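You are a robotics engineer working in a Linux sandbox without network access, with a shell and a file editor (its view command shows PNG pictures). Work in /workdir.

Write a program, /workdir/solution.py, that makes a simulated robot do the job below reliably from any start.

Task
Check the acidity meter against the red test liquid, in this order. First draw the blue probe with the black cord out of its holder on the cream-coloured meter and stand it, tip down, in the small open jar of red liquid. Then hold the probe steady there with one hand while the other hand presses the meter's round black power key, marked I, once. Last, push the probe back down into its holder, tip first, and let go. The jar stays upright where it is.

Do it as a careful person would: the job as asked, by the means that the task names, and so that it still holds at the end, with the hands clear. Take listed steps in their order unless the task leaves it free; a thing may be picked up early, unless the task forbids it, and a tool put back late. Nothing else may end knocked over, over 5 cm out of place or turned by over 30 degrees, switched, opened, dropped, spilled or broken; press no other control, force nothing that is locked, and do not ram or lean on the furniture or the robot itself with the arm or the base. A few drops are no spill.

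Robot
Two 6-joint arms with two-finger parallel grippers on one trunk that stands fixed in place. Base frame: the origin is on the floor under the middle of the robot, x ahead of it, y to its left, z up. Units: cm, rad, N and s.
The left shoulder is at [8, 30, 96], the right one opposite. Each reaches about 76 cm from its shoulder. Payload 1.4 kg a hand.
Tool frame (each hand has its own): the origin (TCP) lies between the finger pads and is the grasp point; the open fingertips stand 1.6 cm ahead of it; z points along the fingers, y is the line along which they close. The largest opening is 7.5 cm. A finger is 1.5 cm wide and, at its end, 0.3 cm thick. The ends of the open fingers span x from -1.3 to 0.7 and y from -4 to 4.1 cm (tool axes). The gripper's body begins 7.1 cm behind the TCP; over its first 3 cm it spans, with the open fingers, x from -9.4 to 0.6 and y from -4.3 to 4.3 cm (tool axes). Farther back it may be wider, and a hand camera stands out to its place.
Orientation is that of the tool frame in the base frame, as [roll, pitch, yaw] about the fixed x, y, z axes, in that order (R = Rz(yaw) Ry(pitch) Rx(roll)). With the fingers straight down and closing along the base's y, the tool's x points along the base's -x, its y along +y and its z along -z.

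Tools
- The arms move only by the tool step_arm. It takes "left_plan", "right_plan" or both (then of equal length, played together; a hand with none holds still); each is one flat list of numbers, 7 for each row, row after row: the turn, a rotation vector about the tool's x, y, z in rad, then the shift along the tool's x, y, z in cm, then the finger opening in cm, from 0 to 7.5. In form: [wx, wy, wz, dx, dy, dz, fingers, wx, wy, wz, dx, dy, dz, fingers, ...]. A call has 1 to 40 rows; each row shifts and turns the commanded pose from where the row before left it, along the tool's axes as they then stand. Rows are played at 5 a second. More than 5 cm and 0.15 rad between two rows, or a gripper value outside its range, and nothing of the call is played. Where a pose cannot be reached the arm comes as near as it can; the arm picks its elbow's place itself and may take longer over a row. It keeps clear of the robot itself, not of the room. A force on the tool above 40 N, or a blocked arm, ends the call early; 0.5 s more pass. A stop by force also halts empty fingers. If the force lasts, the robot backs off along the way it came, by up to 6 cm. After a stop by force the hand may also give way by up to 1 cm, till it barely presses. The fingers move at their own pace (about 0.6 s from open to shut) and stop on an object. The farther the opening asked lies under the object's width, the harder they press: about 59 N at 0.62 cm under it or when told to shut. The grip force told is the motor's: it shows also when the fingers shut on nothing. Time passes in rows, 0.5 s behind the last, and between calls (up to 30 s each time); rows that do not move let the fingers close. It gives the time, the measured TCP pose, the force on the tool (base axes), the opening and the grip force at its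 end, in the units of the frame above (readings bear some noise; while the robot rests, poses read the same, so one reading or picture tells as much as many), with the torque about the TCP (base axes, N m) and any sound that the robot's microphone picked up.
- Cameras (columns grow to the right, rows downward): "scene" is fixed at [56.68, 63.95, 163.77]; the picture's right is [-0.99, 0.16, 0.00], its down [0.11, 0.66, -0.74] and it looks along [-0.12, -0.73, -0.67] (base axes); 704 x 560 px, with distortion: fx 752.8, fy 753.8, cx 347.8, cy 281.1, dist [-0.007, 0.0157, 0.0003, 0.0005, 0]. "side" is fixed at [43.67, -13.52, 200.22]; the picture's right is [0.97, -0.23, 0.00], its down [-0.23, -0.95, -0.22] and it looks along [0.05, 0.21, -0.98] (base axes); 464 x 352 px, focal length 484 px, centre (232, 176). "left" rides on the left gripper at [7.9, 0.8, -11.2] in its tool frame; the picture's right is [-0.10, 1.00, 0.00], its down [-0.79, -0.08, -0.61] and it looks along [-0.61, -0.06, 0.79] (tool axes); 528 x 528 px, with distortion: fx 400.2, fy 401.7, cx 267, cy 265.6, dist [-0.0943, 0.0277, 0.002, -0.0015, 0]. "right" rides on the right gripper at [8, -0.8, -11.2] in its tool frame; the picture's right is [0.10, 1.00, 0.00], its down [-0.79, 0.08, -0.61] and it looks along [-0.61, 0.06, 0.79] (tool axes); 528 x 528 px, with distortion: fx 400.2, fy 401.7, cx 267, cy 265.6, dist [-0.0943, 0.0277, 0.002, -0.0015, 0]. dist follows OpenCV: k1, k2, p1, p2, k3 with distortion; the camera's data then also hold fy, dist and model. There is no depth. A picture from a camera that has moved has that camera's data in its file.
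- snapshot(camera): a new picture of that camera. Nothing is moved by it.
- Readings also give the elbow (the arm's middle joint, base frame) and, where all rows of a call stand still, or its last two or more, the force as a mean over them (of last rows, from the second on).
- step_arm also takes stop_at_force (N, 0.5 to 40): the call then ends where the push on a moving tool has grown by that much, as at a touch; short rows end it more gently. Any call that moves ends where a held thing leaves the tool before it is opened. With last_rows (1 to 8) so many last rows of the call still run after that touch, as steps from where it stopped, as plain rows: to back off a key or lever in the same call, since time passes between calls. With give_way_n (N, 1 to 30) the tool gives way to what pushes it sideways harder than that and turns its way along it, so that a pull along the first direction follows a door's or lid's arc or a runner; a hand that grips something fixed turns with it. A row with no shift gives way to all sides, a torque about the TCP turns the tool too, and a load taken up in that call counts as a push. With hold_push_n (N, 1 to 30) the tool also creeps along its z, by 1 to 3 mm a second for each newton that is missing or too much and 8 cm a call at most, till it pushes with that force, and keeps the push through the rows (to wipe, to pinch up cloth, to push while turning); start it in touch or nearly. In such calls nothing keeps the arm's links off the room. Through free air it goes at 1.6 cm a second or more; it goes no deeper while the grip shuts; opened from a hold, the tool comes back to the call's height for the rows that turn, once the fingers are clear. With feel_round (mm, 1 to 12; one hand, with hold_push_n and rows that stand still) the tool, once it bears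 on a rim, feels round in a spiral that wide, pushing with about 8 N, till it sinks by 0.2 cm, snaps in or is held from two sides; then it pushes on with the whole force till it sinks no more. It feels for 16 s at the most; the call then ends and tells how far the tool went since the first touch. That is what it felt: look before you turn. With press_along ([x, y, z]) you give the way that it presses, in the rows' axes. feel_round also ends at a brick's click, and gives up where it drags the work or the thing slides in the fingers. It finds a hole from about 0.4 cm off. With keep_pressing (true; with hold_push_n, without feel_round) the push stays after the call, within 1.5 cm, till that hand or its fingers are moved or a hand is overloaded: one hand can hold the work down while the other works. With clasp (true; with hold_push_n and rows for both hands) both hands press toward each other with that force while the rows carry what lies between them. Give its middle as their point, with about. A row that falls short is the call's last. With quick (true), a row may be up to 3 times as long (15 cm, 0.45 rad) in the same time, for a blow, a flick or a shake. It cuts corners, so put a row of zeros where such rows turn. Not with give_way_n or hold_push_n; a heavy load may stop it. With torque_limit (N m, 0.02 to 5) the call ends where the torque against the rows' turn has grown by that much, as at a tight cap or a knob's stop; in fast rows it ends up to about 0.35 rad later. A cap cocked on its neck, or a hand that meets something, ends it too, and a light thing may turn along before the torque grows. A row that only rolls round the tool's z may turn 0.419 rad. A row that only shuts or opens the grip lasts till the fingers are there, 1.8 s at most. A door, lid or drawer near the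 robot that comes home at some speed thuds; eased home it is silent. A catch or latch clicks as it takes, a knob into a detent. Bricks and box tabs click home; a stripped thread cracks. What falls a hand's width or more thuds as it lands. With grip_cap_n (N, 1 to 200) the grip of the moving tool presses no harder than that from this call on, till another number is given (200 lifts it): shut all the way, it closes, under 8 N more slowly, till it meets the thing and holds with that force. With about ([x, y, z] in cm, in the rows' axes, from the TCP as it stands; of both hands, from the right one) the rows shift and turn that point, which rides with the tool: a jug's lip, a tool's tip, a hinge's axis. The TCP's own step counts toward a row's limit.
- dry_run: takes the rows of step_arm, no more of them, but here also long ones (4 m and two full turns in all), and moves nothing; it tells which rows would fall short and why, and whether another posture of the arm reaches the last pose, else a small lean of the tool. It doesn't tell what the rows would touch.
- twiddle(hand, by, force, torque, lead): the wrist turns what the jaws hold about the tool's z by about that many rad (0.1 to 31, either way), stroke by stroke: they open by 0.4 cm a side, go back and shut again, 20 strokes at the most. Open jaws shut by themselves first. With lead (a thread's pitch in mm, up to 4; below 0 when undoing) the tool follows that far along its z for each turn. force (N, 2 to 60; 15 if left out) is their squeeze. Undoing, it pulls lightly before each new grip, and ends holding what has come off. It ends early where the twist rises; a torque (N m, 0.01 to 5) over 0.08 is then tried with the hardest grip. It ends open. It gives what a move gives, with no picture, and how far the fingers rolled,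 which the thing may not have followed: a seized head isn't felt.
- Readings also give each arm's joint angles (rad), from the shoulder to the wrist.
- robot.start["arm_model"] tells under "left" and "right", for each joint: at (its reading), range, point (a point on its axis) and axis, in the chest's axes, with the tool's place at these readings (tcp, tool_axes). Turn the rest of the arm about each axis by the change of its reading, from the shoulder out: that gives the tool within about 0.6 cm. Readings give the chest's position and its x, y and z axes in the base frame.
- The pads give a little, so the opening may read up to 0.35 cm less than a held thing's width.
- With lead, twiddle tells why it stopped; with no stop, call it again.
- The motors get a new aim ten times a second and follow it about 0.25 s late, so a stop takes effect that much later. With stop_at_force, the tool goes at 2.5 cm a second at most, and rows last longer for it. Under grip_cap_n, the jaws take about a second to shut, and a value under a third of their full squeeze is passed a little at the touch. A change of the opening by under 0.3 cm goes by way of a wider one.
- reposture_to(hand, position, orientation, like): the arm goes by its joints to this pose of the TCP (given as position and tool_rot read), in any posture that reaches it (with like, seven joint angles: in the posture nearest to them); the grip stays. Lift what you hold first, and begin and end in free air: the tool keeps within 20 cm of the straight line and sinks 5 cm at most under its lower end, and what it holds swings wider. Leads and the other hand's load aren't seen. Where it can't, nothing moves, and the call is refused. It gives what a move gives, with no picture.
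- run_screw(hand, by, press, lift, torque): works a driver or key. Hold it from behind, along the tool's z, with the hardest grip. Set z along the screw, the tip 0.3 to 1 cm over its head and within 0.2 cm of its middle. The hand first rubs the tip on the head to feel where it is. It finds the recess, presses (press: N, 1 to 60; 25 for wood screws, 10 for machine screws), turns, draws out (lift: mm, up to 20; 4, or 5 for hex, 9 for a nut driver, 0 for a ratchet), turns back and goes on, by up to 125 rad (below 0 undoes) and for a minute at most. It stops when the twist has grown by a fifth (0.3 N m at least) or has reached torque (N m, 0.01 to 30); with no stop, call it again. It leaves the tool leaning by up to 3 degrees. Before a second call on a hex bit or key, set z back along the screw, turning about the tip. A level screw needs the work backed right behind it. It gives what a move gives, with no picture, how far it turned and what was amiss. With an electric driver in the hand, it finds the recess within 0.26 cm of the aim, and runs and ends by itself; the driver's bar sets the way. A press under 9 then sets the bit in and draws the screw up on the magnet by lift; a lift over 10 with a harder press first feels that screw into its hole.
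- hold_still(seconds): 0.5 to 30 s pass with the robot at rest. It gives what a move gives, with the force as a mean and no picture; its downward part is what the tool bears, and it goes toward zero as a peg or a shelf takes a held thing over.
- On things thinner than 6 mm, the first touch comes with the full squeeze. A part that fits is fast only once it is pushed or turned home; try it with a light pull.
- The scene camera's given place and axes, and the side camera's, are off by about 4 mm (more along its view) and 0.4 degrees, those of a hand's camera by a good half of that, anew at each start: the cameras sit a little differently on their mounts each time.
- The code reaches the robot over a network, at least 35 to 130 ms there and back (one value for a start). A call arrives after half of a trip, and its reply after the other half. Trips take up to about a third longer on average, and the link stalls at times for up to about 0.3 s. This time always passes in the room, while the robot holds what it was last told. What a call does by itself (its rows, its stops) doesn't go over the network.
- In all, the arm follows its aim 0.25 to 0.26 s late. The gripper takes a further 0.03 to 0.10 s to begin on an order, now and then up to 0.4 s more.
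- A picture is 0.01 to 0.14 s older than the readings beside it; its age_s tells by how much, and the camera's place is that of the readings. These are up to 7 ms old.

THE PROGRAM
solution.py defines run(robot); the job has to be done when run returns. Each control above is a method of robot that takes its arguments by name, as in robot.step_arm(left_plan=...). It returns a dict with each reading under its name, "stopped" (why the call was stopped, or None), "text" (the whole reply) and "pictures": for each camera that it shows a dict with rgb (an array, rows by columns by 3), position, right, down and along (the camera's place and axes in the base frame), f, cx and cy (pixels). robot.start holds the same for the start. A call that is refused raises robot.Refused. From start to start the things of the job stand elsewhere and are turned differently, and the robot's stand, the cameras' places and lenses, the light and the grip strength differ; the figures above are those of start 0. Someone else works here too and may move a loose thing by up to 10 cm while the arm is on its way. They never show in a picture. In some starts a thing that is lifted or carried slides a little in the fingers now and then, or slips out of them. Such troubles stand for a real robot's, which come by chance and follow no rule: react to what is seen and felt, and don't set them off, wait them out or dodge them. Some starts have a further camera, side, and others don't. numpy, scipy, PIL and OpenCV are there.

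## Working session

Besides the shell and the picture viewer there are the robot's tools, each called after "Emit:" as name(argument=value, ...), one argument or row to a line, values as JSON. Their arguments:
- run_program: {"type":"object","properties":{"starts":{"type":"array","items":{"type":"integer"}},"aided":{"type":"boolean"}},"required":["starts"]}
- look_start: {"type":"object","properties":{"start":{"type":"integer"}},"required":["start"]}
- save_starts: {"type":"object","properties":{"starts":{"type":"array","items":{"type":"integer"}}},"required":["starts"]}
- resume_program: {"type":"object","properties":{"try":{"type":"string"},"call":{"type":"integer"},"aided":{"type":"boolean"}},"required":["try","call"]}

Start 0 reads:
time_s: 0.0
left_position: [30.6, 30.25, 103.3]
left_tool_rot: [3.136, 0.004, -3.14]
left_contact_force: [-0.3, 0.1, -0.2]
left_ft_torque: [-0.02, -0.02, -0.02]
left_opening: 7.5
left_finger_force: 0.1
left_joint angles: [-0.005, 0.084, 0.0, 1.525, 1.529, 1.576, -0.005]
left_elbow: [10.2, 30.0, 122.31]
right_position: [23.78, -46.24, 103.44]
right_tool_rot: [-3.138, 0.005, -3.138]
right_contact_force: [0.2, 0.0, 0.2]
right_ft_torque: [0.0, -0.04, -0.01]
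right_opening: 7.5
right_finger_force: 0.1
right_joint angles: [-0.632, 0.023, 0.0, 1.585, 1.527, 1.569, -0.635]
right_elbow: [8.12, -31.52, 122.41]
chest position: [0.01, 0.01, 96.0]
chest axes: [[1.0, 0.0, 0.0], [0.0, 1.0, 0.0], [0.0, 0.0, 1.0]]
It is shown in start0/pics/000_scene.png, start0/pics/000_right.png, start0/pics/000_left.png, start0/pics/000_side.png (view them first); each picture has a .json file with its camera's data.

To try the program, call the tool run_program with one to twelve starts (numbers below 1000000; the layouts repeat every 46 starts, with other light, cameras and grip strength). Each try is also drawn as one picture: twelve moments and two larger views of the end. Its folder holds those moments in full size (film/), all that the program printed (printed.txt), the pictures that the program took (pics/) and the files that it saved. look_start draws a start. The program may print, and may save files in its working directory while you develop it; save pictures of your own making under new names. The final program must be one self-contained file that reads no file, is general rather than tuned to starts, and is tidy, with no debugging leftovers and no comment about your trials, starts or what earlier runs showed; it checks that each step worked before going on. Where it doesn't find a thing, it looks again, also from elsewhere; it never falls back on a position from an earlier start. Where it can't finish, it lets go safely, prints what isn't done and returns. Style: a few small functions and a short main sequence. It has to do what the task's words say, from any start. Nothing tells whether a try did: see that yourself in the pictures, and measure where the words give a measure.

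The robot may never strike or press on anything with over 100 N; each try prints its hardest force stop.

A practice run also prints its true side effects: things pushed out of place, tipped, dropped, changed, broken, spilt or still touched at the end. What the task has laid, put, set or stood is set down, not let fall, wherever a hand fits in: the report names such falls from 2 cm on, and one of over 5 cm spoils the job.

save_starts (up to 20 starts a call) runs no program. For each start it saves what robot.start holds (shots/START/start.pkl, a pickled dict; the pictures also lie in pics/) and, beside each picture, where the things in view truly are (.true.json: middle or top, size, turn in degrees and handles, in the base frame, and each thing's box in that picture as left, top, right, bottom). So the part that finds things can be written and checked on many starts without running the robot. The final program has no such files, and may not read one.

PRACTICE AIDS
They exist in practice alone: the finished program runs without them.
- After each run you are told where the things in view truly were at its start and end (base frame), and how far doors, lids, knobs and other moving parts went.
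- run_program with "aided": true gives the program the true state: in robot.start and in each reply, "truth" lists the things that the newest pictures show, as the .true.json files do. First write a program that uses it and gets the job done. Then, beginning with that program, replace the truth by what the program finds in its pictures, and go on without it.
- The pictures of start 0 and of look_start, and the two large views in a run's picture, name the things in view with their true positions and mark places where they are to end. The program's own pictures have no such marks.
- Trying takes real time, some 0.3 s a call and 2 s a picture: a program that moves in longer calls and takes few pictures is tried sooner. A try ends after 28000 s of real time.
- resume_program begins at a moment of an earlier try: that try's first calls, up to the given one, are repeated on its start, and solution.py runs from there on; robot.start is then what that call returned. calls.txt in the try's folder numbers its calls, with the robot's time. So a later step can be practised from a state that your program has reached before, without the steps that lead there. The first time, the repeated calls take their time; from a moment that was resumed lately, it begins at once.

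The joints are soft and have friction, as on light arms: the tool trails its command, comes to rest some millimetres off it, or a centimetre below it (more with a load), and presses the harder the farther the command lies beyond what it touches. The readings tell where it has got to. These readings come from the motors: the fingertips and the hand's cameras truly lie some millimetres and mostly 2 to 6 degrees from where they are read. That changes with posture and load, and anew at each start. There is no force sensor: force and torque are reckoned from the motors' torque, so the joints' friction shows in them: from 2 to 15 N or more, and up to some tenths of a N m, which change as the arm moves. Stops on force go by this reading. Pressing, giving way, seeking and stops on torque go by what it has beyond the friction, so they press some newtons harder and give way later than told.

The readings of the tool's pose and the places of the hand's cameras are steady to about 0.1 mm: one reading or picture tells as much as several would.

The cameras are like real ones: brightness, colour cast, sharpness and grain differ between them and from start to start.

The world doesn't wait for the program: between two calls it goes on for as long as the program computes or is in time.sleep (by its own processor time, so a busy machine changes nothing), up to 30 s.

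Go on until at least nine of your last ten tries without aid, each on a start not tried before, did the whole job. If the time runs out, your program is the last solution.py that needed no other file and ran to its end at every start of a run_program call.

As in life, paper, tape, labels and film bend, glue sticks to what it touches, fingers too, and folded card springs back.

```bash
cd /workdir; ls -laR . | head -50; cat start0/pics/*.json; nproc; python3 -V; pip list 2>/dev/null
```

```text
.:
total 16
drwxr-xr-x  4 agent agent 4096 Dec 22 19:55 .
drwxr-xr-x 22 root  root  4096 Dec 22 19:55 ..
drwxr-xr-x  2 agent agent 4096 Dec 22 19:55 pics
drwxr-xr-x  3 agent agent 4096 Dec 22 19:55 start0

./pics:
total 8
drwxr-xr-x 2 agent agent 4096 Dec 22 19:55 .
drwxr-xr-x 4 agent agent 4096 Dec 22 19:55 ..

./start0:
total 12
drwxr-xr-x 3 agent agent 4096 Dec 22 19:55 .
drwxr-xr-x 4 agent agent 4096 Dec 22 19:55 ..
drwxr-xr-x 2 agent agent 4096 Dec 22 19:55 pics

./start0/pics:
total 1460
drwxr-xr-x 2 agent agent   4096 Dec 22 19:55 .
drwxr-xr-x 3 agent agent   4096 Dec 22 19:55 ..
-rw-r--r-- 1 agent agent    275 Jan  1  1970 000_left.json
-rw-r--r-- 1 agent agent 365477 Jan  1  1970 000_left.png
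-rw-r--r-- 1 agent agent    273 Jan  1  1970 000_right.json
-rw-r--r-- 1 agent agent 316412 Jan  1  1970 000_right.png
-rw-r--r-- 1 agent agent    273 Jan  1  1970 000_scene.json
-rw-r--r-- 1 agent agent 538177 Jan  1  1970 000_scene.png
-rw-r--r-- 1 agent agent    196 Jan  1  1970 000_side.json
-rw-r--r-- 1 agent agent 241324 Jan  1  1970 000_side.png
{"position": [22.69, 30.88, 114.56], "right": [0.0966, 0.9953, 0.0071], "down": [0.7851, -0.0805, 0.6142], "along": [0.6119, -0.0538, -0.7891], "f": 400.2, "cx": 267.0, "cy": 265.6, "fy": 401.7, "dist": [-0.0943, 0.0277, 0.002, -0.0015, 0], "model": "radial", "age_s": 0.113}{"position": [15.85, -47.0, 114.58], "right": [-0.1002, 0.995, -0.0022], "down": [0.783, 0.0802, 0.6168], "along": [0.6139, 0.0602, -0.7871], "f": 400.2, "cx": 267.0, "cy": 265.6, "fy": 401.7, "dist": [-0.0943, 0.0277, 0.002, -0.0015, 0], "model": "radial", "age_s": 0.125}{"position": [56.68, 63.95, 163.77], "right": [-0.9865, 0.1636, 0.0], "down": [0.1102, 0.6646, -0.7391], "along": [-0.1209, -0.7291, -0.6736], "f": 752.8, "cx": 347.8, "cy": 281.1, "fy": 753.8, "dist": [-0.007, 0.0157, 0.0003, 0.0005, 0], "model": "radial", "age_s": 0.128}{"position": [43.67, -13.52, 200.22], "right": [0.9727, -0.232, 0.0], "down": [-0.2263, -0.9487, -0.2208], "along": [0.0512, 0.2147, -0.9753], "f": 483.6, "cx": 232.0, "cy": 176.0, "age_s": 0.108}2
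Python 3.13.15
```

View /workdir/start0/pics/000_scene.png

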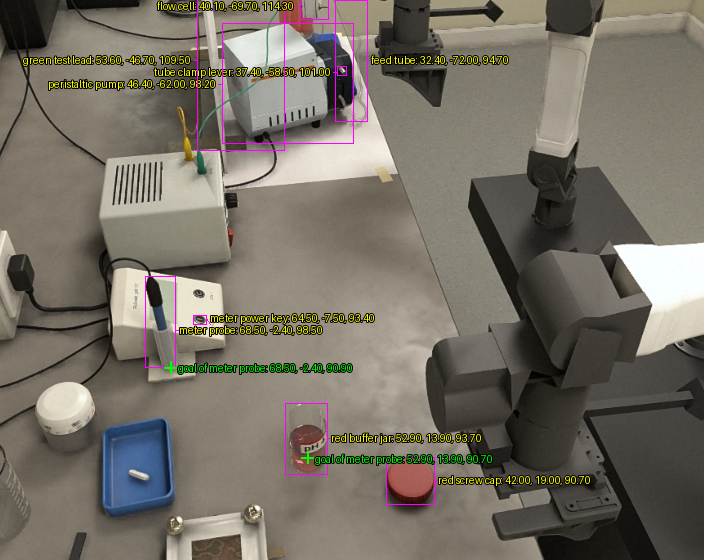

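View /workdir/start0/pics/000_right.png

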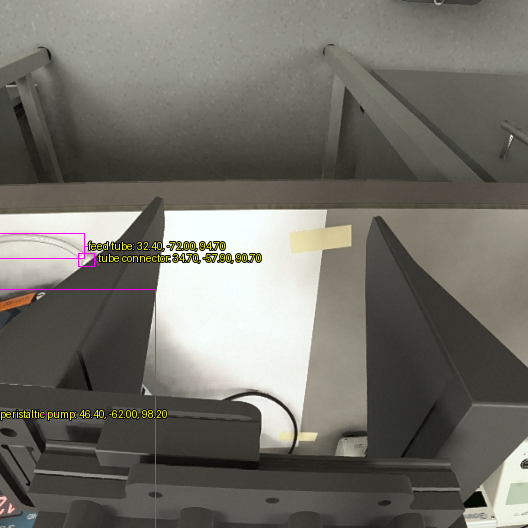

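View /workdir/start0/pics/000_left.png

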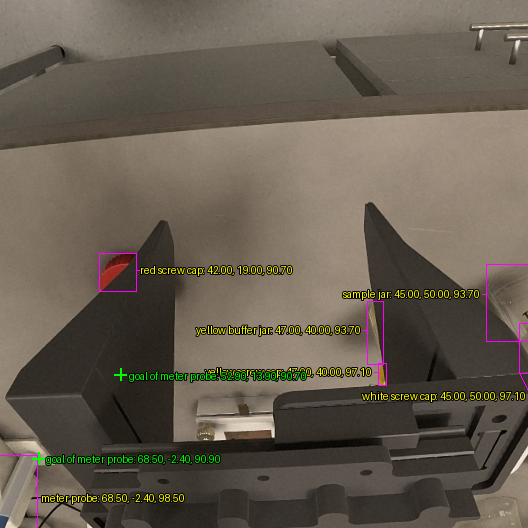

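View /workdir/start0/pics/000_side.png

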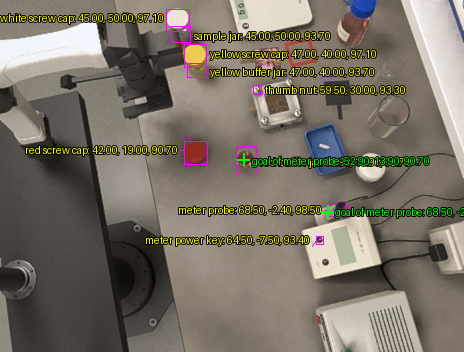

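Emit:
save_starts(
  starts=[0,1,2,3,4,5,6,7,8,9,10,11,12,13,14,15,16,17,18,19],
)

```text
shots/0: start.pkl, pics/000_scene.true.json, pics/000_right.true.json, pics/000_left.true.json, pics/000_side.true.json
shots/1: start.pkl, pics/000_scene.true.json, pics/000_right.true.json, pics/000_left.true.json, pics/000_side.true.json
shots/2: start.pkl, pics/000_scene.true.json, pics/000_right.true.json, pics/000_left.true.json, pics/000_side.true.json
shots/3: start.pkl, pics/000_scene.true.json, pics/000_right.true.json, pics/000_left.true.json, pics/000_side.true.json
shots/4: start.pkl, pics/000_scene.true.json, pics/000_right.true.json, pics/000_left.true.json, pics/000_side.true.json
shots/5: start.pkl, pics/000_scene.true.json, pics/000_right.true.json, pics/000_left.true.json, pics/000_side.true.json
shots/6: start.pkl, pics/000_scene.true.json, pics/000_right.true.json, pics/000_left.true.json, pics/000_side.true.json
shots/7: start.pkl, pics/000_scene.true.json, pics/000_right.true.json, pics/000_left.true.json, pics/000_side.true.json
shots/8: start.pkl, pics/000_scene.true.json, pics/000_right.true.json, pics/000_left.true.json, pics/000_side.true.json
shots/9: start.pkl, pics/000_scene.true.json, pics/000_right.true.json, pics/000_left.true.json, pics/000_side.true.json
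shots/10: start.pkl, pics/000_scene.true.json, pics/000_right.true.json, pics/000_left.true.json, pics/000_side.true.json
shots/11: start.pkl, pics/000_scene.true.json, pics/000_right.true.json, pics/000_left.true.json, pics/000_side.true.json
shots/12: start.pkl, pics/000_scene.true.json, pics/000_right.true.json, pics/000_left.true.json, pics/000_side.true.json
shots/13: start.pkl, pics/000_scene.true.json, pics/000_right.true.json, pics/000_left.true.json, pics/000_side.true.json
shots/14: start.pkl, pics/000_scene.true.json, pics/000_right.true.json, pics/000_left.true.json, pics/000_side.true.json
shots/15: start.pkl, pics/000_scene.true.json, pics/000_right.true.json, pics/000_left.true.json, pics/000_side.true.json
shots/16: start.pkl, pics/000_scene.true.json, pics/000_right.true.json, pics/000_left.true.json, pics/000_side.true.json
shots/17: start.pkl, pics/000_scene.true.json, pics/000_right.true.json, pics/000_left.true.json, pics/000_side.true.json
shots/18: start.pkl, pics/000_scene.true.json, pics/000_right.true.json, pics/000_left.true.json, pics/000_side.true.json
shots/19: start.pkl, pics/000_scene.true.json, pics/000_right.true.json, pics/000_left.true.json, pics/000_side.true.json
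```

```bash
cd /workdir; ls -R shots | head -40; cat shots/0/pics/*scene*.true.json; python3 -c "
import pickle
d=pickle.load(open('shots/0/start.pkl','rb'))
for k,v in d.items():
    if k=='pictures':
        for c,p in v.items(): print(c,{a:(b if a!='rgb' else b.shape) for a,b in p.items()})
    else: print(k,v)
"
```

```text
shots:
0
1
10
11
12
13
14
15
16
17
18
19
2
3
4
5
6
7
8
9

shots/0:
pics
start.pkl

shots/0/pics:
000_left.json
000_left.png
000_left.true.json
000_right.json
000_right.png
000_right.true.json
000_scene.json
000_scene.png
000_scene.true.json
000_side.json
000_side.png
000_side.true.json

{"time_s": 0.0, "things": [{"name": "meter probe", "centre": [68.5, -2.4, 98.5], "size": [1.6, 1.6, 15.0], "yaw": -90.0, "tilt": 0, "foot_top_z": [91.0, 106.0], "box": [145, 276, 175, 367]}, {"name": "red buffer jar", "centre": [52.9, 13.9, 93.7], "size": [4.4, 4.4, 7.5], "yaw": -135.0, "tilt": 0, "foot_top_z": [90.0, 97.5], "box": [285, 403, 327, 474]}, {"name": "meter power key", "centre": [64.5, -7.5, 93.4], "handles": [[64.5, -7.5, 93.5]], "moves": "slides", "axis": [0.37, 0.0, -0.93], "now": -0.0, "shut_open": [0.0, 0.2], "box": [193, 315, 206, 324]}, {"name": "probe holder", "top": [68.5, -2.4, 90.9], "size": [1.7, 1.7], "yaw": -90.0}, {"name": "tube clamp lever", "centre": [37.4, -58.5, 101.0], "handles": [[37.4, -58.4, 100.9]], "moves": "turns", "axis": [0.96, 0.29, 0.0], "pivot": [38.0, -60.3, 101.1], "now": -0.0, "shut_open": [0.0, 70.0], "box": [337, 66, 346, 75]}, {"name": "yellow screw cap", "centre": [47.0, 40.0, 97.1], "size": [5.2, 5.2, 1.4], "yaw": -90.0, "tilt": 0, "foot_top_z": [96.4, 97.8]}, {"name": "red screw cap", "centre": [42.0, 19.0, 90.7], "size": [5.2, 5.2, 1.4], "yaw": -90.0, "tilt": 0, "foot_top_z": [90.0, 91.4], "box": [386, 457, 434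, 504]}, {"name": "tube connector", "centre": [34.7, -57.9, 90.7], "size": [1.1, 1.0, 2.0], "yaw": -52.0, "tilt": 88, "foot_top_z": [89.9, 91.5]}, {"name": "yellow buffer jar", "centre": [47.0, 40.0, 93.7], "size": [4.4, 4.4, 7.5], "yaw": -90.0, "tilt": 0, "foot_top_z": [90.0, 97.5]}, {"name": "white screw cap", "centre": [45.0, 50.0, 97.1], "size": [5.2, 5.2, 1.4], "yaw": -90.0, "tilt": 0, "foot_top_z": [96.4, 97.8]}, {"name": "sample jar", "centre": [45.0, 50.0, 93.7], "size": [4.4, 4.4, 7.5], "yaw": -90.0, "tilt": 0, "foot_top_z": [90.0, 97.5]}, {"name": "peristaltic pump", "centre": [46.4, -62.0, 98.2], "size": [12.4, 20.5, 16.4], "yaw": -73.0, "tilt": 0, "foot_top_z": [90.0, 106.4], "box": [222, 23, 353, 143]}, {"name": "feed tube", "centre": [32.4, -72.0, 94.7], "corners": [[35.6, -77.7, 106.1], [33.7, -58.7, 90.7], [33.1, -59.3, 90.6], [31.2, -78.1, 95.0]], "top_z": 106.1, "box": [335, 0, 367, 121]}, {"name": "green test lead", "centre": [53.6, -46.7, 109.5], "corners": [[62.8, -30.1, 105.7], [62.8, -30.1, 105.7], [44.7, -63.7, 117.2], [44.7, -63.7, 117.2]], "top_z": 117.2, "box": [197, -7, 284, 150]}, {"name": "thumb nut", "centre": [59.5, 30.0, 93.3], "size": [1.8, 1.8, 1.4], "yaw": -90.0, "tilt": 0, "foot_top_z": [92.6, 94.0]}, {"name": "flow cell", "centre": [40.1, -69.7, 114.3], "size": [10.5, 7.4, 14.6], "yaw": -90.0, "tilt": 0, "foot_top_z": [107.0, 121.6], "box": [300, -7, 328, 19]}]}stopped None
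text time_s: 0.0
left_position: [30.6, 30.25, 103.3]
left_tool_rot: [3.136, 0.004, -3.14]
left_contact_force: [-0.3, 0.1, -0.2]
left_ft_torque: [-0.02, -0.02, -0.02]
left_opening: 7.5
left_finger_force: 0.1
left_joint angles: [-0.005, 0.084, 0.0, 1.525, 1.529, 1.576, -0.005]
left_elbow: [10.2, 30.0, 122.31]
right_position: [23.78, -46.24, 103.44]
right_tool_rot: [-3.138, 0.005, -3.138]
right_contact_force: [0.2, 0.0, 0.2]
right_ft_torque: [0.0, -0.04, -0.01]
right_opening: 7.5
right_finger_force: 0.1
right_joint angles: [-0.632, 0.023, 0.0, 1.585, 1.527, 1.569, -0.635]
right_elbow: [8.12, -31.52, 122.41]
chest position: [0.01, 0.01, 96.0]
chest axes: [[1.0, 0.0, 0.0], [0.0, 1.0, 0.0], [0.0, 0.0, 1.0]]
time_s 0.0
left_position [30.6, 30.25, 103.3]
left_tool_rot [3.136, 0.004, -3.14]
left_contact_force [-0.3, 0.1, -0.2]
left_ft_torque [-0.02, -0.02, -0.02]
left_opening 7.5
left_finger_force 0.1
left_joint angles [-0.005, 0.084, 0.0, 1.525, 1.529, 1.576, -0.005]
left_elbow [10.2, 30.0, 122.31]
right_position [23.78, -46.24, 103.44]
right_tool_rot [-3.138, 0.005, -3.138]
right_contact_force [0.2, 0.0, 0.2]
right_ft_torque [0.0, -0.04, -0.01]
right_opening 7.5
right_finger_force 0.1
right_joint angles [-0.632, 0.023, 0.0, 1.585, 1.527, 1.569, -0.635]
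right_elbow [8.12, -31.52, 122.41]
chest position [0.01, 0.01, 96.0]
chest axes [[1.0, 0.0, 0.0], [0.0, 1.0, 0.0], [0.0, 0.0, 1.0]]
scene {'position': array([ 56.68,  63.95, 163.77]), 'right': array([-0.9865,  0.1636,  0.    ]), 'down': array([ 0.1102,  0.6646, -0.7391]), 'along': array([-0.1209, -0.7291, -0.6736]), 'f': 752.8, 'cx': 347.8, 'cy': 281.1, 'fy': 753.8, 'dist': array([-0.007 ,  0.0157,  0.0003,  0.0005,  0.    ]), 'model': 'radial', 'age_s': 0.128, 'rgb': (560, 704, 3)}
right {'position': array([ 15.85, -47.  , 114.58]), 'right': array([-0.1002,  0.995 , -0.0022]), 'down': array([0.783 , 0.0802, 0.6168]), 'along': array([ 0.6139,  0.0602, -0.7871]), 'f': 400.2, 'cx': 267.0, 'cy': 265.6, 'fy': 401.7, 'dist': array([-0.0943,  0.0277,  0.002 , -0.0015,  0.    ]), 'model': 'radial', 'age_s': 0.125, 'rgb': (528, 528, 3)}
left {'position': array([ 22.69,  30.88, 114.56]), 'right': array([0.0966, 0.9953, 0.0071]), 'down': array([ 0.7851, -0.0805,  0.6142]), 'along': array([ 0.6119, -0.0538, -0.7891]), 'f': 400.2, 'cx': 267.0, 'cy': 265.6, 'fy': 401.7, 'dist': array([-0.0943,  0.0277,  0.002 , -0.0015,  0.    ]), 'model': 'radial', 'age_s': 0.113, 'rgb': (528, 528, 3)}
side {'position': array([ 43.67, -13.52, 200.22]), 'right': array([ 0.9727, -0.232 ,  0.    ]), 'down': array([-0.2263, -0.9487, -0.2208]), 'along': array([ 0.0512,  0.2147, -0.9753]), 'f': 483.6, 'cx': 232.0, 'cy': 176.0, 'age_s': 0.108, 'rgb': (352, 464, 3)}
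arm_model {'left': {'at': [-0.00524, 0.0843, 0.0, 1.52577, 1.52856, 1.57656, -0.00436], 'range': [[-2.58309, 3.01942], [-1.53589, 2.05949], [0.0, 0.0], [0.03491, 3.05433], [-1.53589, 1.53589], [0.03491, 3.10669], [-2.05949, 2.05949]], 'point': [[6.0, 30.0, -4.09], [8.0, 30.01, 0.0], [8.0, 30.01, 0.0], [10.22, 30.02, 26.31], [34.94, 30.15, 31.34], [38.91, 30.18, 23.95], [34.97, 30.17, 20.41]], 'axis': [[0.0, 0.0, -1.0], [-0.0053, 1.0, 0.0], [0.0, 0.0, 0.0], [-0.0053, 1.0, 0.0], [-0.0053, 1.0, 0.0], [1.0, 0.0053, 0.003], [-0.0029, -0.0058, 1.0]], 'slides': [False, False, False, False, False, False, False], 'tcp': [30.61, 30.25, 7.3], 'tool_axes': [[-1.0, -0.0009, -0.003], [-0.0009, 1.0, 0.0058], [0.0029, 0.0058, -1.0]]}, 'right': {'at': [-0.63251, 0.02321, 0.0, 1.58441, 1.52751, 1.5694, -0.6353], 'range': [[-2.58309, 3.01942], [-1.53589, 2.05949], [0.0, 0.0], [0.03491, 3.05433], [-1.53589, 1.53589], [0.03491, 3.10669], [-2.05949, 2.05949]], 'point': [[6.0, -30.0, -4.09], [7.61, -31.18, 0.0], [7.61, -31.18, 0.0], [8.11, -31.54, 26.39], [28.04, -46.15, 31.48], [31.26, -48.51, 24.11], [28.09, -46.19, 20.55]], 'axis': [[0.0, 0.0, 1.0], [0.5911, 0.8066, 0.0], [0.0, 0.0, 0.0], [0.5911, 0.8066, 0.0], [0.5911, 0.8066, 0.0], [-0.8066, 0.5911, -0.0063], [0.0059, -0.0026, -1.0]], 'slides': [False, False, False, False, False, False, False], 'tcp': [23.77, -46.23, 7.43], 'tool_axes': [[-1.0, -0.0029, -0.0059], [-0.0029, 1.0, -0.0026], [0.0059, -0.0026, -1.0]]}}
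```

Emit:
save_starts(
  starts=[20,21,22,23,24,25,26,27,28,29,30,31,32,33,34,35,36,37,38,39],
)

```text
shots/20: start.pkl, pics/000_scene.true.json, pics/000_right.true.json, pics/000_left.true.json, pics/000_side.true.json
shots/21: start.pkl, pics/000_scene.true.json, pics/000_right.true.json, pics/000_left.true.json, pics/000_side.true.json
shots/22: start.pkl, pics/000_scene.true.json, pics/000_right.true.json, pics/000_left.true.json, pics/000_side.true.json
shots/23: start.pkl, pics/000_scene.true.json, pics/000_right.true.json, pics/000_left.true.json, pics/000_side.true.json
shots/24: start.pkl, pics/000_scene.true.json, pics/000_right.true.json, pics/000_left.true.json, pics/000_side.true.json
shots/25: start.pkl, pics/000_scene.true.json, pics/000_right.true.json, pics/000_left.true.json, pics/000_side.true.json
shots/26: start.pkl, pics/000_scene.true.json, pics/000_right.true.json, pics/000_left.true.json, pics/000_side.true.json
shots/27: start.pkl, pics/000_scene.true.json, pics/000_right.true.json, pics/000_left.true.json, pics/000_side.true.json
shots/28: start.pkl, pics/000_scene.true.json, pics/000_right.true.json, pics/000_left.true.json, pics/000_side.true.json
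shots/29: start.pkl, pics/000_scene.true.json, pics/000_right.true.json, pics/000_left.true.json, pics/000_side.true.json
shots/30: start.pkl, pics/000_scene.true.json, pics/000_right.true.json, pics/000_left.true.json, pics/000_side.true.json
shots/31: start.pkl, pics/000_scene.true.json, pics/000_right.true.json, pics/000_left.true.json, pics/000_side.true.json
shots/32: start.pkl, pics/000_scene.true.json, pics/000_right.true.json, pics/000_left.true.json, pics/000_side.true.json
shots/33: start.pkl, pics/000_scene.true.json, pics/000_right.true.json, pics/000_left.true.json, pics/000_side.true.json
shots/34: start.pkl, pics/000_scene.true.json, pics/000_right.true.json, pics/000_left.true.json, pics/000_side.true.json
shots/35: start.pkl, pics/000_scene.true.json, pics/000_right.true.json, pics/000_left.true.json, pics/000_side.true.json
shots/36: start.pkl, pics/000_scene.true.json, pics/000_right.true.json, pics/000_left.true.json, pics/000_side.true.json
shots/37: start.pkl, pics/000_scene.true.json, pics/000_right.true.json, pics/000_left.true.json, pics/000_side.true.json
shots/38: start.pkl, pics/000_scene.true.json, pics/000_right.true.json, pics/000_left.true.json, pics/000_side.true.json
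shots/39: start.pkl, pics/000_scene.true.json, pics/000_right.true.json, pics/000_left.true.json, pics/000_side.true.json
```

Emit:
save_starts(
  starts=[40,41,42,43,44,45,46,47,48,49,50,51,52,53,54,55,56,57,58,59],
)

```text
shots/40: start.pkl, pics/000_scene.true.json, pics/000_right.true.json, pics/000_left.true.json, pics/000_side.true.json
shots/41: start.pkl, pics/000_scene.true.json, pics/000_right.true.json, pics/000_left.true.json, pics/000_side.true.json
shots/42: start.pkl, pics/000_scene.true.json, pics/000_right.true.json, pics/000_left.true.json, pics/000_side.true.json
shots/43: start.pkl, pics/000_scene.true.json, pics/000_right.true.json, pics/000_left.true.json, pics/000_side.true.json
shots/44: start.pkl, pics/000_scene.true.json, pics/000_right.true.json, pics/000_left.true.json, pics/000_side.true.json
shots/45: start.pkl, pics/000_scene.true.json, pics/000_right.true.json, pics/000_left.true.json, pics/000_side.true.json
shots/46: start.pkl, pics/000_scene.true.json, pics/000_right.true.json, pics/000_left.true.json, pics/000_side.true.json
shots/47: start.pkl, pics/000_scene.true.json, pics/000_right.true.json, pics/000_left.true.json, pics/000_side.true.json
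shots/48: start.pkl, pics/000_scene.true.json, pics/000_right.true.json, pics/000_left.true.json, pics/000_side.true.json
shots/49: start.pkl, pics/000_scene.true.json, pics/000_right.true.json, pics/000_left.true.json, pics/000_side.true.json
shots/50: start.pkl, pics/000_scene.true.json, pics/000_right.true.json, pics/000_left.true.json, pics/000_side.true.json
shots/51: start.pkl, pics/000_scene.true.json, pics/000_right.true.json, pics/000_left.true.json, pics/000_side.true.json
shots/52: start.pkl, pics/000_scene.true.json, pics/000_right.true.json, pics/000_left.true.json, pics/000_side.true.json
shots/53: start.pkl, pics/000_scene.true.json, pics/000_right.true.json, pics/000_left.true.json, pics/000_side.true.json
shots/54: start.pkl, pics/000_scene.true.json, pics/000_right.true.json, pics/000_left.true.json, pics/000_side.true.json
shots/55: start.pkl, pics/000_scene.true.json, pics/000_right.true.json, pics/000_left.true.json, pics/000_side.true.json
shots/56: start.pkl, pics/000_scene.true.json, pics/000_right.true.json, pics/000_left.true.json, pics/000_side.true.json
shots/57: start.pkl, pics/000_scene.true.json, pics/000_right.true.json, pics/000_left.true.json, pics/000_side.true.json
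shots/58: start.pkl, pics/000_scene.true.json, pics/000_right.true.json, pics/000_left.true.json, pics/000_side.true.json
shots/59: start.pkl, pics/000_scene.true.json, pics/000_right.true.json, pics/000_left.true.json, pics/000_side.true.json
```

```bash
cd /workdir; cat > tab.py <<'E'
import json,pickle,glob,numpy as np
for s in range(60):
    d=pickle.load(open(f'shots/{s}/start.pkl','rb'))
    T={}
    for f in glob.glob(f'shots/{s}/pics/*.true.json'):
        for t in json.load(open(f))['things']: T[t['name']]=t
    g=lambda n,k='centre': T[n][k] if n in T else None
    print(s,'P',g('meter probe'),g('meter probe','yaw'),g('meter probe','tilt'),'J',g('red buffer jar'),'K',g('meter power key'),g('meter power key','axis'),'cap',g('red screw cap'),'side' in d, 'cam',d['scene']['position'],d['scene']['f'],d['scene']['rgb'].shape[:2],'L',d['left_position'],'R',d['right_position'],d['chest position'])
E
python3 tab.py
```

```text
Traceback (most recent call last):
  File "/workdir/tab.py", line 8, in <module>
    print(s,'P',g('meter probe'),g('meter probe','yaw'),g('meter probe','tilt'),'J',g('red buffer jar'),'K',g('meter power key'),g('meter power key','axis'),'cap',g('red screw cap'),'side' in d, 'cam',d['scene']['position'],d['scene']['f'],d['scene']['rgb'].shape[:2],'L',d['left_position'],'R',d['right_position'],d['chest position'])
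                                                                                                                                                                                                         ~^^^^^^^^^
KeyError: 'scene'
```

```bash
cd /workdir; sed -i "s/d\['scene'\]/d['pictures']['scene']/g; s/'side' in d/'side' in d['pictures']/" tab.py; python3 tab.py
```

```text
0 P [68.5, -2.4, 98.5] -90.0 0 J [52.9, 13.9, 93.7] K [64.5, -7.5, 93.4] [0.37, 0.0, -0.93] cap [42.0, 19.0, 90.7] True cam [ 56.68  63.95 163.77] 752.8 (560, 704) L [30.6, 30.25, 103.3] R [23.78, -46.24, 103.44] [0.01, 0.01, 96.0]
1 P [68.5, 7.6, 98.5] -90.0 0 J [48.7, 22.3, 93.7] K [64.5, 2.5, 93.4] [0.37, 0.0, -0.93] cap [42.0, 29.0, 90.7] True cam [ 49.95  64.31 164.05] 752.8 (560, 704) L [30.5, 30.26, 103.32] R [23.85, -46.14, 103.44] [0.01, 0.01, 96.0]
2 P [68.5, -12.4, 98.5] -90.0 0 J [46.8, -10.6, 93.7] K [64.5, -17.5, 93.4] [0.37, 0.0, -0.93] cap [42.0, 9.0, 90.7] True cam [  9.14 -67.75 166.33] 605.0 (560, 704) L [30.31, 30.02, 103.26] R [23.66, -46.3, 103.43] [-0.0, 0.01, 95.99]
3 P [78.5, -2.4, 98.5] -90.0 0 J [44.4, 5.5, 93.7] K [74.5, -7.5, 93.4] [0.37, 0.0, -0.93] cap [52.0, 19.0, 90.7] True cam [ 16.96 -49.63 171.8 ] 585.0 (560, 704) L [30.81, 29.98, 88.43] R [30.57, -29.86, 88.41] [0.01, 0.03, 96.02]
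4 P [73.5, -7.4, 98.5] -90.0 0 J [60.6, -1.9, 93.7] K [69.5, -12.5, 93.4] [0.37, 0.0, -0.93] cap [47.0, 14.0, 90.7] True cam [ 59.15  69.06 162.79] 752.8 (560, 704) L [30.7, 30.07, 88.42] R [30.46, -30.21, 88.44] [0.01, 0.0, 96.02]
5 P [78.5, -2.4, 98.5] -90.0 0 J [45.4, -2.0, 93.7] K [74.5, -7.5, 93.4] [0.37, 0.0, -0.93] cap [52.0, 19.0, 90.7] True cam [ 20.81  63.31 160.36] 584.4 (560, 704) L [30.59, 29.8, 88.45] R [30.57, -30.01, 88.44] [0.03, -0.01, 95.99]
6 P [68.5, -12.4, 98.5] -90.0 0 J [49.9, 8.8, 93.7] K [64.5, -17.5, 93.4] [0.37, 0.0, -0.93] cap [42.0, 9.0, 90.7] True cam [ 11.29 -73.38 161.21] 542.5 (560, 704) L [30.53, 29.85, 103.31] R [23.64, -46.28, 103.46] [0.0, 0.01, 96.0]
7 P [78.5, -2.4, 98.5] -90.0 0 J [49.3, 6.2, 93.7] K [74.5, -7.5, 93.4] [0.37, 0.0, -0.93] cap [52.0, 19.0, 90.7] True cam [ 72.6  -51.73 176.94] 752.8 (560, 704) L [30.17, 30.02, 88.88] R [30.65, -30.18, 88.45] [0.01, 0.01, 96.0]
8 P [73.5, 2.6, 98.5] -90.0 0 J [43.5, 1.9, 93.7] K [69.5, -2.5, 93.4] [0.37, 0.0, -0.93] cap [47.0, 24.0, 90.7] True cam [ 62.2   69.98 154.66] 752.8 (560, 704) L [30.23, 29.81, 89.15] R [30.55, -30.23, 88.45] [-0.01, 0.0, 96.0]
9 P [73.5, -7.4, 98.5] -90.0 0 J [57.5, 2.2, 93.7] K [69.5, -12.5, 93.4] [0.37, 0.0, -0.93] cap [47.0, 14.0, 90.7] True cam [  3.63  55.83 155.98] 558.5 (560, 704) L [30.61, 30.02, 88.63] R [31.03, -29.78, 88.66] [-0.0, 0.01, 95.99]
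10 P [68.5, -7.4, 98.5] -90.0 0 J [49.8, -0.2, 93.7] K [64.5, -12.5, 93.4] [0.37, 0.0, -0.93] cap [42.0, 14.0, 90.7] True cam [  4.6   45.73 169.61] 620.8 (560, 704) L [30.82, 30.2, 103.33] R [23.65, -46.32, 103.46] [-0.0, 0.02, 96.0]
11 P [73.5, -7.4, 98.5] -90.0 0 J [60.1, -2.9, 93.7] K [69.5, -12.5, 93.4] [0.37, 0.0, -0.93] cap [47.0, 14.0, 90.7] True cam [ 19.23 -62.23 161.64] 570.3 (560, 704) L [30.7, 30.01, 88.53] R [30.66, -30.27, 88.46] [-0.0, -0.02, 96.0]
12 P [68.5, -2.4, 98.5] -90.0 0 J [48.4, 2.9, 93.7] K [64.5, -7.5, 93.4] [0.37, 0.0, -0.93] cap [42.0, 19.0, 90.7] True cam [ -2.9  -64.57 160.62] 558.8 (560, 704) L [30.49, 30.0, 103.29] R [23.7, -46.24, 103.4] [0.01, 0.0, 95.99]
13 P [68.5, 7.6, 98.5] -90.0 0 J [37.4, 21.4, 93.7] K [64.5, 2.5, 93.4] [0.37, 0.0, -0.93] cap [42.0, 29.0, 90.7] True cam [ 65.31  51.52 177.88] 712.6 (560, 704) L [29.29, 37.57, 103.4] R [23.64, -46.28, 103.5] [-0.01, -0.01, 96.0]
14 P [68.5, -2.4, 98.5] -90.0 0 J [53.9, -5.7, 93.7] K [64.5, -7.5, 93.4] [0.37, 0.0, -0.93] cap [42.0, 19.0, 90.7] True cam [ 14.44  44.41 176.26] 624.2 (560, 704) L [30.66, 30.1, 103.33] R [23.68, -46.33, 103.49] [-0.01, 0.0, 96.01]
15 P [68.5, -12.4, 98.5] -90.0 0 J [40.0, -13.8, 93.7] K [64.5, -17.5, 93.4] [0.37, 0.0, -0.93] cap [42.0, 9.0, 90.7] True cam [  9.72 -65.55 168.59] 607.0 (560, 704) L [30.57, 30.25, 103.19] R [23.65, -46.33, 103.45] [-0.01, -0.01, 95.99]
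16 P [73.5, -7.4, 98.5] -90.0 0 J [42.7, -8.9, 93.7] K [69.5, -12.5, 93.4] [0.37, 0.0, -0.93] cap [47.0, 14.0, 90.7] True cam [ 69.16 -57.15 167.7 ] 745.9 (560, 704) L [30.6, 30.23, 88.42] R [30.56, -30.05, 88.41] [0.01, -0.01, 96.0]
17 P [73.5, -2.4, 98.5] -90.0 0 J [54.4, 3.5, 93.7] K [69.5, -7.5, 93.4] [0.37, 0.0, -0.93] cap [47.0, 19.0, 90.7] True cam [ 22.87  54.2  171.63] 592.2 (560, 704) L [30.73, 30.2, 88.67] R [30.92, -30.27, 88.6] [-0.01, 0.0, 96.0]
18 P [68.5, -12.4, 98.5] -90.0 0 J [45.6, -16.8, 93.7] K [64.5, -17.5, 93.4] [0.37, 0.0, -0.93] cap [42.0, 9.0, 90.7] True cam [ 66.8   40.11 182.31] 752.8 (560, 704) L [30.62, 30.0, 103.36] R [24.07, -46.38, 103.42] [-0.01, 0.02, 96.0]
19 P [68.5, 7.6, 98.5] -90.0 0 J [54.7, 15.1, 93.7] K [64.5, 2.5, 93.4] [0.37, 0.0, -0.93] cap [42.0, 29.0, 90.7] True cam [ -2.63  49.77 210.25] 752.8 (560, 704) L [30.6, 30.23, 103.26] R [23.8, -46.09, 103.36] [-0.0, 0.01, 96.01]
20 P [68.5, -2.4, 98.5] -90.0 0 J [43.9, -3.7, 93.7] K [64.5, -7.5, 93.4] [0.37, 0.0, -0.93] cap [42.0, 19.0, 90.7] True cam [ -7.07 -52.21 167.18] 752.8 (560, 704) L [30.67, 30.25, 103.3] R [23.83, -46.17, 103.44] [0.0, -0.01, 96.0]
21 P [68.5, -2.4, 98.5] -90.0 0 J [54.0, 6.4, 93.7] K [64.5, -7.5, 93.4] [0.37, 0.0, -0.93] cap [42.0, 19.0, 90.7] True cam [ 10.59 -61.82 173.16] 514.6 (560, 704) L [30.65, 30.23, 103.24] R [23.69, -46.31, 103.44] [0.0, -0.0, 95.98]
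22 P [73.5, -2.4, 98.5] -90.0 0 J [44.3, 5.5, 93.7] K [69.5, -7.5, 93.4] [0.37, 0.0, -0.93] cap [47.0, 19.0, 90.7] True cam [ 35.68 -48.27 178.58] 737.1 (560, 704) L [30.68, 30.26, 88.55] R [30.73, -29.85, 88.44] [0.01, -0.0, 96.01]
23 P [73.5, -7.4, 98.5] -90.0 0 J [44.2, 5.1, 93.7] K [69.5, -12.5, 93.4] [0.37, 0.0, -0.93] cap [47.0, 14.0, 90.7] True cam [ 44.3   54.29 174.7 ] 739.4 (560, 704) L [30.57, 29.81, 88.5] R [30.63, -30.25, 88.45] [0.0, -0.01, 96.0]
24 P [68.5, 7.6, 98.5] -90.0 0 J [38.7, 14.9, 93.7] K [64.5, 2.5, 93.4] [0.37, 0.0, -0.93] cap [42.0, 29.0, 90.7] True cam [ -2.83  32.31 174.63] 714.8 (560, 704) L [30.63, 30.03, 103.32] R [23.63, -46.24, 103.45] [0.01, 0.0, 96.0]
25 P [73.5, -7.4, 98.5] -90.0 0 J [51.3, -11.5, 93.7] K [69.5, -12.5, 93.4] [0.37, 0.0, -0.93] cap [47.0, 14.0, 90.7] True cam [ 62.65  49.77 179.32] 752.8 (560, 704) L [30.6, 29.99, 88.54] R [30.55, -30.16, 88.44] [-0.01, 0.01, 96.01]
26 P [73.5, -2.4, 98.5] -90.0 0 J [57.1, 15.3, 93.7] K [69.5, -7.5, 93.4] [0.37, 0.0, -0.93] cap [47.0, 19.0, 90.7] True cam [ 28.49 -57.48 171.56] 752.8 (560, 704) L [30.58, 30.0, 88.7] R [30.42, -30.26, 88.45] [0.0, -0.01, 95.98]
27 P [78.5, -2.4, 98.5] -90.0 0 J [44.6, 12.9, 93.7] K [74.5, -7.5, 93.4] [0.37, 0.0, -0.93] cap [52.0, 19.0, 90.7] True cam [  5.15 -50.96 163.08] 547.6 (560, 704) L [30.6, 29.82, 88.52] R [30.53, -30.05, 88.43] [0.0, -0.02, 95.99]
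28 P [68.5, 7.6, 98.5] -90.0 0 J [45.0, 0.3, 93.7] K [64.5, 2.5, 93.4] [0.37, 0.0, -0.93] cap [42.0, 29.0, 90.7] True cam [ 60.26  68.4  153.49] 752.8 (560, 704) L [30.6, 29.9, 103.32] R [23.78, -46.14, 103.43] [0.01, -0.0, 95.99]
29 P [73.5, -7.4, 98.5] -90.0 0 J [40.7, -6.4, 93.7] K [69.5, -12.5, 93.4] [0.37, 0.0, -0.93] cap [47.0, 14.0, 90.7] True cam [  3.21 -54.2  158.8 ] 599.9 (560, 704) L [30.56, 29.99, 88.44] R [30.31, -30.04, 88.47] [-0.0, -0.0, 96.01]
30 P [68.5, -12.4, 98.5] -90.0 0 J [49.5, 4.2, 93.7] K [64.5, -17.5, 93.4] [0.37, 0.0, -0.93] cap [42.0, 9.0, 90.7] True cam [  4.77  48.81 166.73] 605.8 (560, 704) L [30.55, 30.23, 103.32] R [23.69, -46.35, 103.44] [-0.0, 0.0, 96.0]
31 P [68.5, -12.4, 98.5] -90.0 0 J [55.5, 4.3, 93.7] K [64.5, -17.5, 93.4] [0.37, 0.0, -0.93] cap [42.0, 9.0, 90.7] True cam [ 30.18 -64.35 178.16] 752.8 (560, 704) L [30.55, 30.07, 103.29] R [23.84, -46.2, 103.44] [-0.02, -0.01, 96.0]
32 P [68.5, 7.6, 98.5] -90.0 0 J [43.9, 11.0, 93.7] K [64.5, 2.5, 93.4] [0.37, 0.0, -0.93] cap [42.0, 29.0, 90.7] True cam [  4.2   33.2  178.34] 726.4 (560, 704) L [30.58, 29.99, 103.12] R [23.75, -46.23, 103.4] [0.0, -0.0, 96.01]
33 P [68.5, 2.6, 98.5] -90.0 0 J [55.8, 15.3, 93.7] K [64.5, -2.5, 93.4] [0.37, 0.0, -0.93] cap [42.0, 24.0, 90.7] True cam [ 62.93  58.78 168.01] 752.8 (560, 704) L [30.64, 29.75, 103.29] R [23.84, -46.11, 103.41] [-0.01, -0.01, 96.0]
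34 P [68.5, -2.4, 98.5] -90.0 0 J [54.3, -5.7, 93.7] K [64.5, -7.5, 93.4] [0.37, 0.0, -0.93] cap [42.0, 19.0, 90.7] True cam [  8.89  45.05 173.23] 635.9 (560, 704) L [30.49, 29.76, 103.31] R [23.56, -46.01, 103.39] [-0.01, -0.01, 96.01]
35 P [73.5, -7.4, 98.5] -90.0 0 J [58.6, -7.8, 93.7] K [69.5, -12.5, 93.4] [0.37, 0.0, -0.93] cap [47.0, 14.0, 90.7] True cam [ 55.99  61.88 171.45] 752.8 (560, 704) L [30.62, 30.14, 88.49] R [30.65, -29.79, 88.43] [-0.01, -0.02, 96.02]
36 P [68.5, -2.4, 98.5] -90.0 0 J [42.8, 10.4, 93.7] K [64.5, -7.5, 93.4] [0.37, 0.0, -0.93] cap [42.0, 19.0, 90.7] True cam [  6.4  -44.6  182.94] 499.0 (560, 704) L [30.3, 30.17, 103.28] R [23.62, -46.25, 103.43] [0.01, 0.0, 95.98]
37 P [68.5, -2.4, 98.5] -90.0 0 J [45.7, 3.1, 93.7] K [64.5, -7.5, 93.4] [0.37, 0.0, -0.93] cap [42.0, 19.0, 90.7] True cam [  4.96 -56.84 173.36] 538.2 (560, 704) L [30.57, 29.98, 103.24] R [23.81, -46.17, 103.39] [0.02, -0.01, 95.99]
38 P [68.5, 7.6, 98.5] -90.0 0 J [48.0, 7.1, 93.7] K [64.5, 2.5, 93.4] [0.37, 0.0, -0.93] cap [42.0, 29.0, 90.7] True cam [ 44.93  53.49 176.26] 752.8 (560, 704) L [30.56, 30.15, 103.27] R [23.78, -46.13, 103.38] [-0.0, 0.0, 96.0]
39 P [68.5, -2.4, 98.5] -90.0 0 J [47.3, 3.0, 93.7] K [64.5, -7.5, 93.4] [0.37, 0.0, -0.93] cap [42.0, 19.0, 90.7] True cam [ 55.66  44.13 182.68] 752.8 (560, 704) L [30.61, 29.77, 103.29] R [23.82, -46.12, 103.4] [-0.0, -0.0, 96.0]
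40 P [73.5, -7.4, 98.5] -90.0 0 J [40.1, -6.5, 93.7] K [69.5, -12.5, 93.4] [0.37, 0.0, -0.93] cap [47.0, 14.0, 90.7] True cam [  5.07  54.82 159.52] 554.7 (560, 704) L [30.56, 30.02, 88.46] R [30.82, -30.03, 88.46] [-0.01, 0.01, 96.01]
41 P [68.5, -22.4, 98.5] -90.0 0 J [50.0, -10.7, 93.7] K [64.5, -27.5, 93.4] [0.37, 0.0, -0.93] cap [42.0, -1.0, 90.7] True cam [ 29.51 -72.8  170.63] 752.8 (560, 704) L [30.53, 29.88, 103.32] R [23.8, -46.16, 103.43] [-0.0, 0.01, 96.01]
42 P [73.5, -7.4, 98.5] -90.0 0 J [58.9, 7.3, 93.7] K [69.5, -12.5, 93.4] [0.37, 0.0, -0.93] cap [47.0, 14.0, 90.7] True cam [ 28.85 -53.17 174.87] 752.8 (560, 704) L [30.59, 29.95, 88.48] R [30.57, -29.78, 88.43] [0.01, -0.01, 96.0]
43 P [68.5, -12.4, 98.5] -90.0 0 J [54.2, 4.8, 93.7] K [64.5, -17.5, 93.4] [0.37, 0.0, -0.93] cap [42.0, 9.0, 90.7] True cam [ 62.49 -65.65 177.71] 752.8 (560, 704) L [30.54, 30.3, 103.33] R [23.75, -46.31, 103.47] [0.01, -0.01, 95.99]
44 P [68.5, 7.6, 98.5] -90.0 0 J [47.8, 7.3, 93.7] K [64.5, 2.5, 93.4] [0.37, 0.0, -0.93] cap [42.0, 29.0, 90.7] True cam [ 68.59  51.92 173.73] 752.8 (560, 704) L [30.31, 30.08, 103.39] R [23.62, -46.29, 103.47] [0.02, 0.0, 96.0]
45 P [73.5, -7.4, 98.5] -90.0 0 J [50.5, 4.4, 93.7] K [69.5, -12.5, 93.4] [0.37, 0.0, -0.93] cap [47.0, 14.0, 90.7] True cam [  5.67  51.46 162.57] 552.1 (560, 704) L [30.83, 29.8, 88.54] R [30.63, -29.82, 88.43] [0.0, 0.0, 96.0]
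46 P [68.5, -2.4, 98.5] -90.0 0 J [52.9, 13.9, 93.7] K [64.5, -7.5, 93.4] [0.37, 0.0, -0.93] cap [42.0, 19.0, 90.7] True cam [ 12.52 -49.69 182.2 ] 752.8 (560, 704) L [30.6, 29.97, 103.29] R [23.75, -46.2, 103.46] [0.01, 0.01, 95.98]
47 P [68.5, 7.6, 98.5] -90.0 0 J [48.7, 22.3, 93.7] K [64.5, 2.5, 93.4] [0.37, 0.0, -0.93] cap [42.0, 29.0, 90.7] True cam [ 14.47 -62.2  174.65] 752.8 (560, 704) L [30.37, 29.76, 103.24] R [23.68, -46.39, 103.47] [-0.0, 0.01, 96.0]
48 P [68.5, -12.4, 98.5] -90.0 0 J [46.8, -10.6, 93.7] K [64.5, -17.5, 93.4] [0.37, 0.0, -0.93] cap [42.0, 9.0, 90.7] True cam [ 50.58  47.2  180.58] 752.8 (560, 704) L [30.32, 29.77, 103.24] R [23.64, -46.28, 103.47] [0.01, -0.02, 96.0]
49 P [78.5, -2.4, 98.5] -90.0 0 J [44.4, 5.5, 93.7] K [74.5, -7.5, 93.4] [0.37, 0.0, -0.93] cap [52.0, 19.0, 90.7] True cam [ 14.74  79.79 193.63] 752.8 (560, 704) L [30.8, 29.79, 88.53] R [30.62, -30.0, 88.42] [0.01, -0.0, 96.02]
50 P [73.5, -7.4, 98.5] -90.0 0 J [60.6, -1.9, 93.7] K [69.5, -12.5, 93.4] [0.37, 0.0, -0.93] cap [47.0, 14.0, 90.7] True cam [ 47.62  67.76 165.02] 752.8 (560, 704) L [30.68, 30.23, 88.45] R [30.4, -30.2, 88.42] [0.0, 0.01, 96.01]
51 P [78.5, -2.4, 98.5] -90.0 0 J [45.4, -2.0, 93.7] K [74.5, -7.5, 93.4] [0.37, 0.0, -0.93] cap [52.0, 19.0, 90.7] True cam [ 63.04  52.82 176.63] 725.9 (560, 704) L [30.57, 30.03, 88.42] R [30.54, -29.91, 88.41] [-0.01, 0.0, 95.99]
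52 P [68.5, -12.4, 98.5] -90.0 0 J [49.9, 8.8, 93.7] K [64.5, -17.5, 93.4] [0.37, 0.0, -0.93] cap [42.0, 9.0, 90.7] True cam [ -0.82 -51.4  174.07] 521.0 (560, 704) L [30.57, 30.01, 103.31] R [23.66, -46.29, 103.47] [-0.01, -0.0, 95.99]
53 P [78.5, -2.4, 98.5] -90.0 0 J [49.3, 6.2, 93.7] K [74.5, -7.5, 93.4] [0.37, 0.0, -0.93] cap [52.0, 19.0, 90.7] True cam [ 26.56 -79.39 199.01] 752.8 (560, 704) L [30.22, 30.18, 88.91] R [30.68, -30.02, 88.44] [0.0, 0.01, 95.98]
54 P [73.5, 2.6, 98.5] -90.0 0 J [43.5, 1.9, 93.7] K [69.5, -2.5, 93.4] [0.37, 0.0, -0.93] cap [47.0, 24.0, 90.7] True cam [ 24.22  68.12 155.2 ] 752.8 (560, 704) L [30.2, 30.0, 88.9] R [30.43, -29.78, 88.41] [0.01, -0.01, 96.0]
55 P [73.5, -7.4, 98.5] -90.0 0 J [57.5, 2.2, 93.7] K [69.5, -12.5, 93.4] [0.37, 0.0, -0.93] cap [47.0, 14.0, 90.7] True cam [ 10.15 -45.11 171.59] 752.8 (560, 704) L [30.56, 30.01, 88.46] R [30.9, -30.06, 88.55] [0.02, -0.01, 96.0]
56 P [68.5, -7.4, 98.5] -90.0 0 J [49.8, -0.2, 93.7] K [64.5, -12.5, 93.4] [0.37, 0.0, -0.93] cap [42.0, 14.0, 90.7] True cam [ 26.08 -56.09 183.72] 752.8 (560, 704) L [30.81, 30.23, 103.29] R [23.75, -46.16, 103.43] [-0.0, -0.0, 96.01]
57 P [73.5, -7.4, 98.5] -90.0 0 J [60.1, -2.9, 93.7] K [69.5, -12.5, 93.4] [0.37, 0.0, -0.93] cap [47.0, 14.0, 90.7] True cam [ 15.8   43.61 176.1 ] 551.7 (560, 704) L [30.68, 30.03, 88.51] R [30.65, -30.25, 88.42] [0.02, -0.01, 96.0]
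58 P [68.5, -2.4, 98.5] -90.0 0 J [48.4, 2.9, 93.7] K [64.5, -7.5, 93.4] [0.37, 0.0, -0.93] cap [42.0, 19.0, 90.7] True cam [ -1.69  43.25 166.87] 649.0 (560, 704) L [30.49, 30.04, 103.28] R [23.82, -46.09, 103.38] [-0.02, -0.02, 96.0]
59 P [68.5, 7.6, 98.5] -90.0 0 J [37.4, 21.4, 93.7] K [64.5, 2.5, 93.4] [0.37, 0.0, -0.93] cap [42.0, 29.0, 90.7] True cam [-1.800e-01 -8.525e+01  1.962e+02] 720.5 (560, 704) L [30.58, 29.99, 103.39] R [23.77, -46.12, 103.45] [0.01, 0.0, 96.02]
```

```bash
cd /workdir; cat > mont.py <<'E'
import sys,cv2,numpy as np
def mont(files,out,cols,scale=1.0,labels=None):
    ims=[cv2.imread(f) if isinstance(f,str) else f for f in files]
    h=max(i.shape[0] for i in ims);w=max(i.shape[1] for i in ims)
    rows=(len(ims)+cols-1)//cols
    M=np.zeros((rows*h,cols*w,3),np.uint8)
    for k,i in enumerate(ims):
        i=i.copy()
        if labels: cv2.putText(i,str(labels[k]),(4,18),0,0.6,(0,255,255),2)
        M[k//cols*h:k//cols*h+i.shape[0],k%cols*w:k%cols*w+i.shape[1]]=i
    if scale!=1: M=cv2.resize(M,None,fx=scale,fy=scale,interpolation=cv2.INTER_AREA if scale<1 else cv2.INTER_CUBIC)
    cv2.imwrite(out,M)
if __name__=='__main__':
    mont(sys.argv[4:],sys.argv[1],int(sys.argv[2]),float(sys.argv[3]),[f.split('/')[-1] for f in sys.argv[4:]])
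E
python3 -c "
from mont import *
S=[2,3,5,7,21,41]
mont([f'shots/{s}/pics/000_scene.png' for s in S],'m.png',3,1,S)
S=[2,3,5,7,21,41,1,13,15]
mont([f'shots/{s}/pics/000_side.png' for s in S],'m2.png',3,1,S)
"
```

```text
(no output)
```

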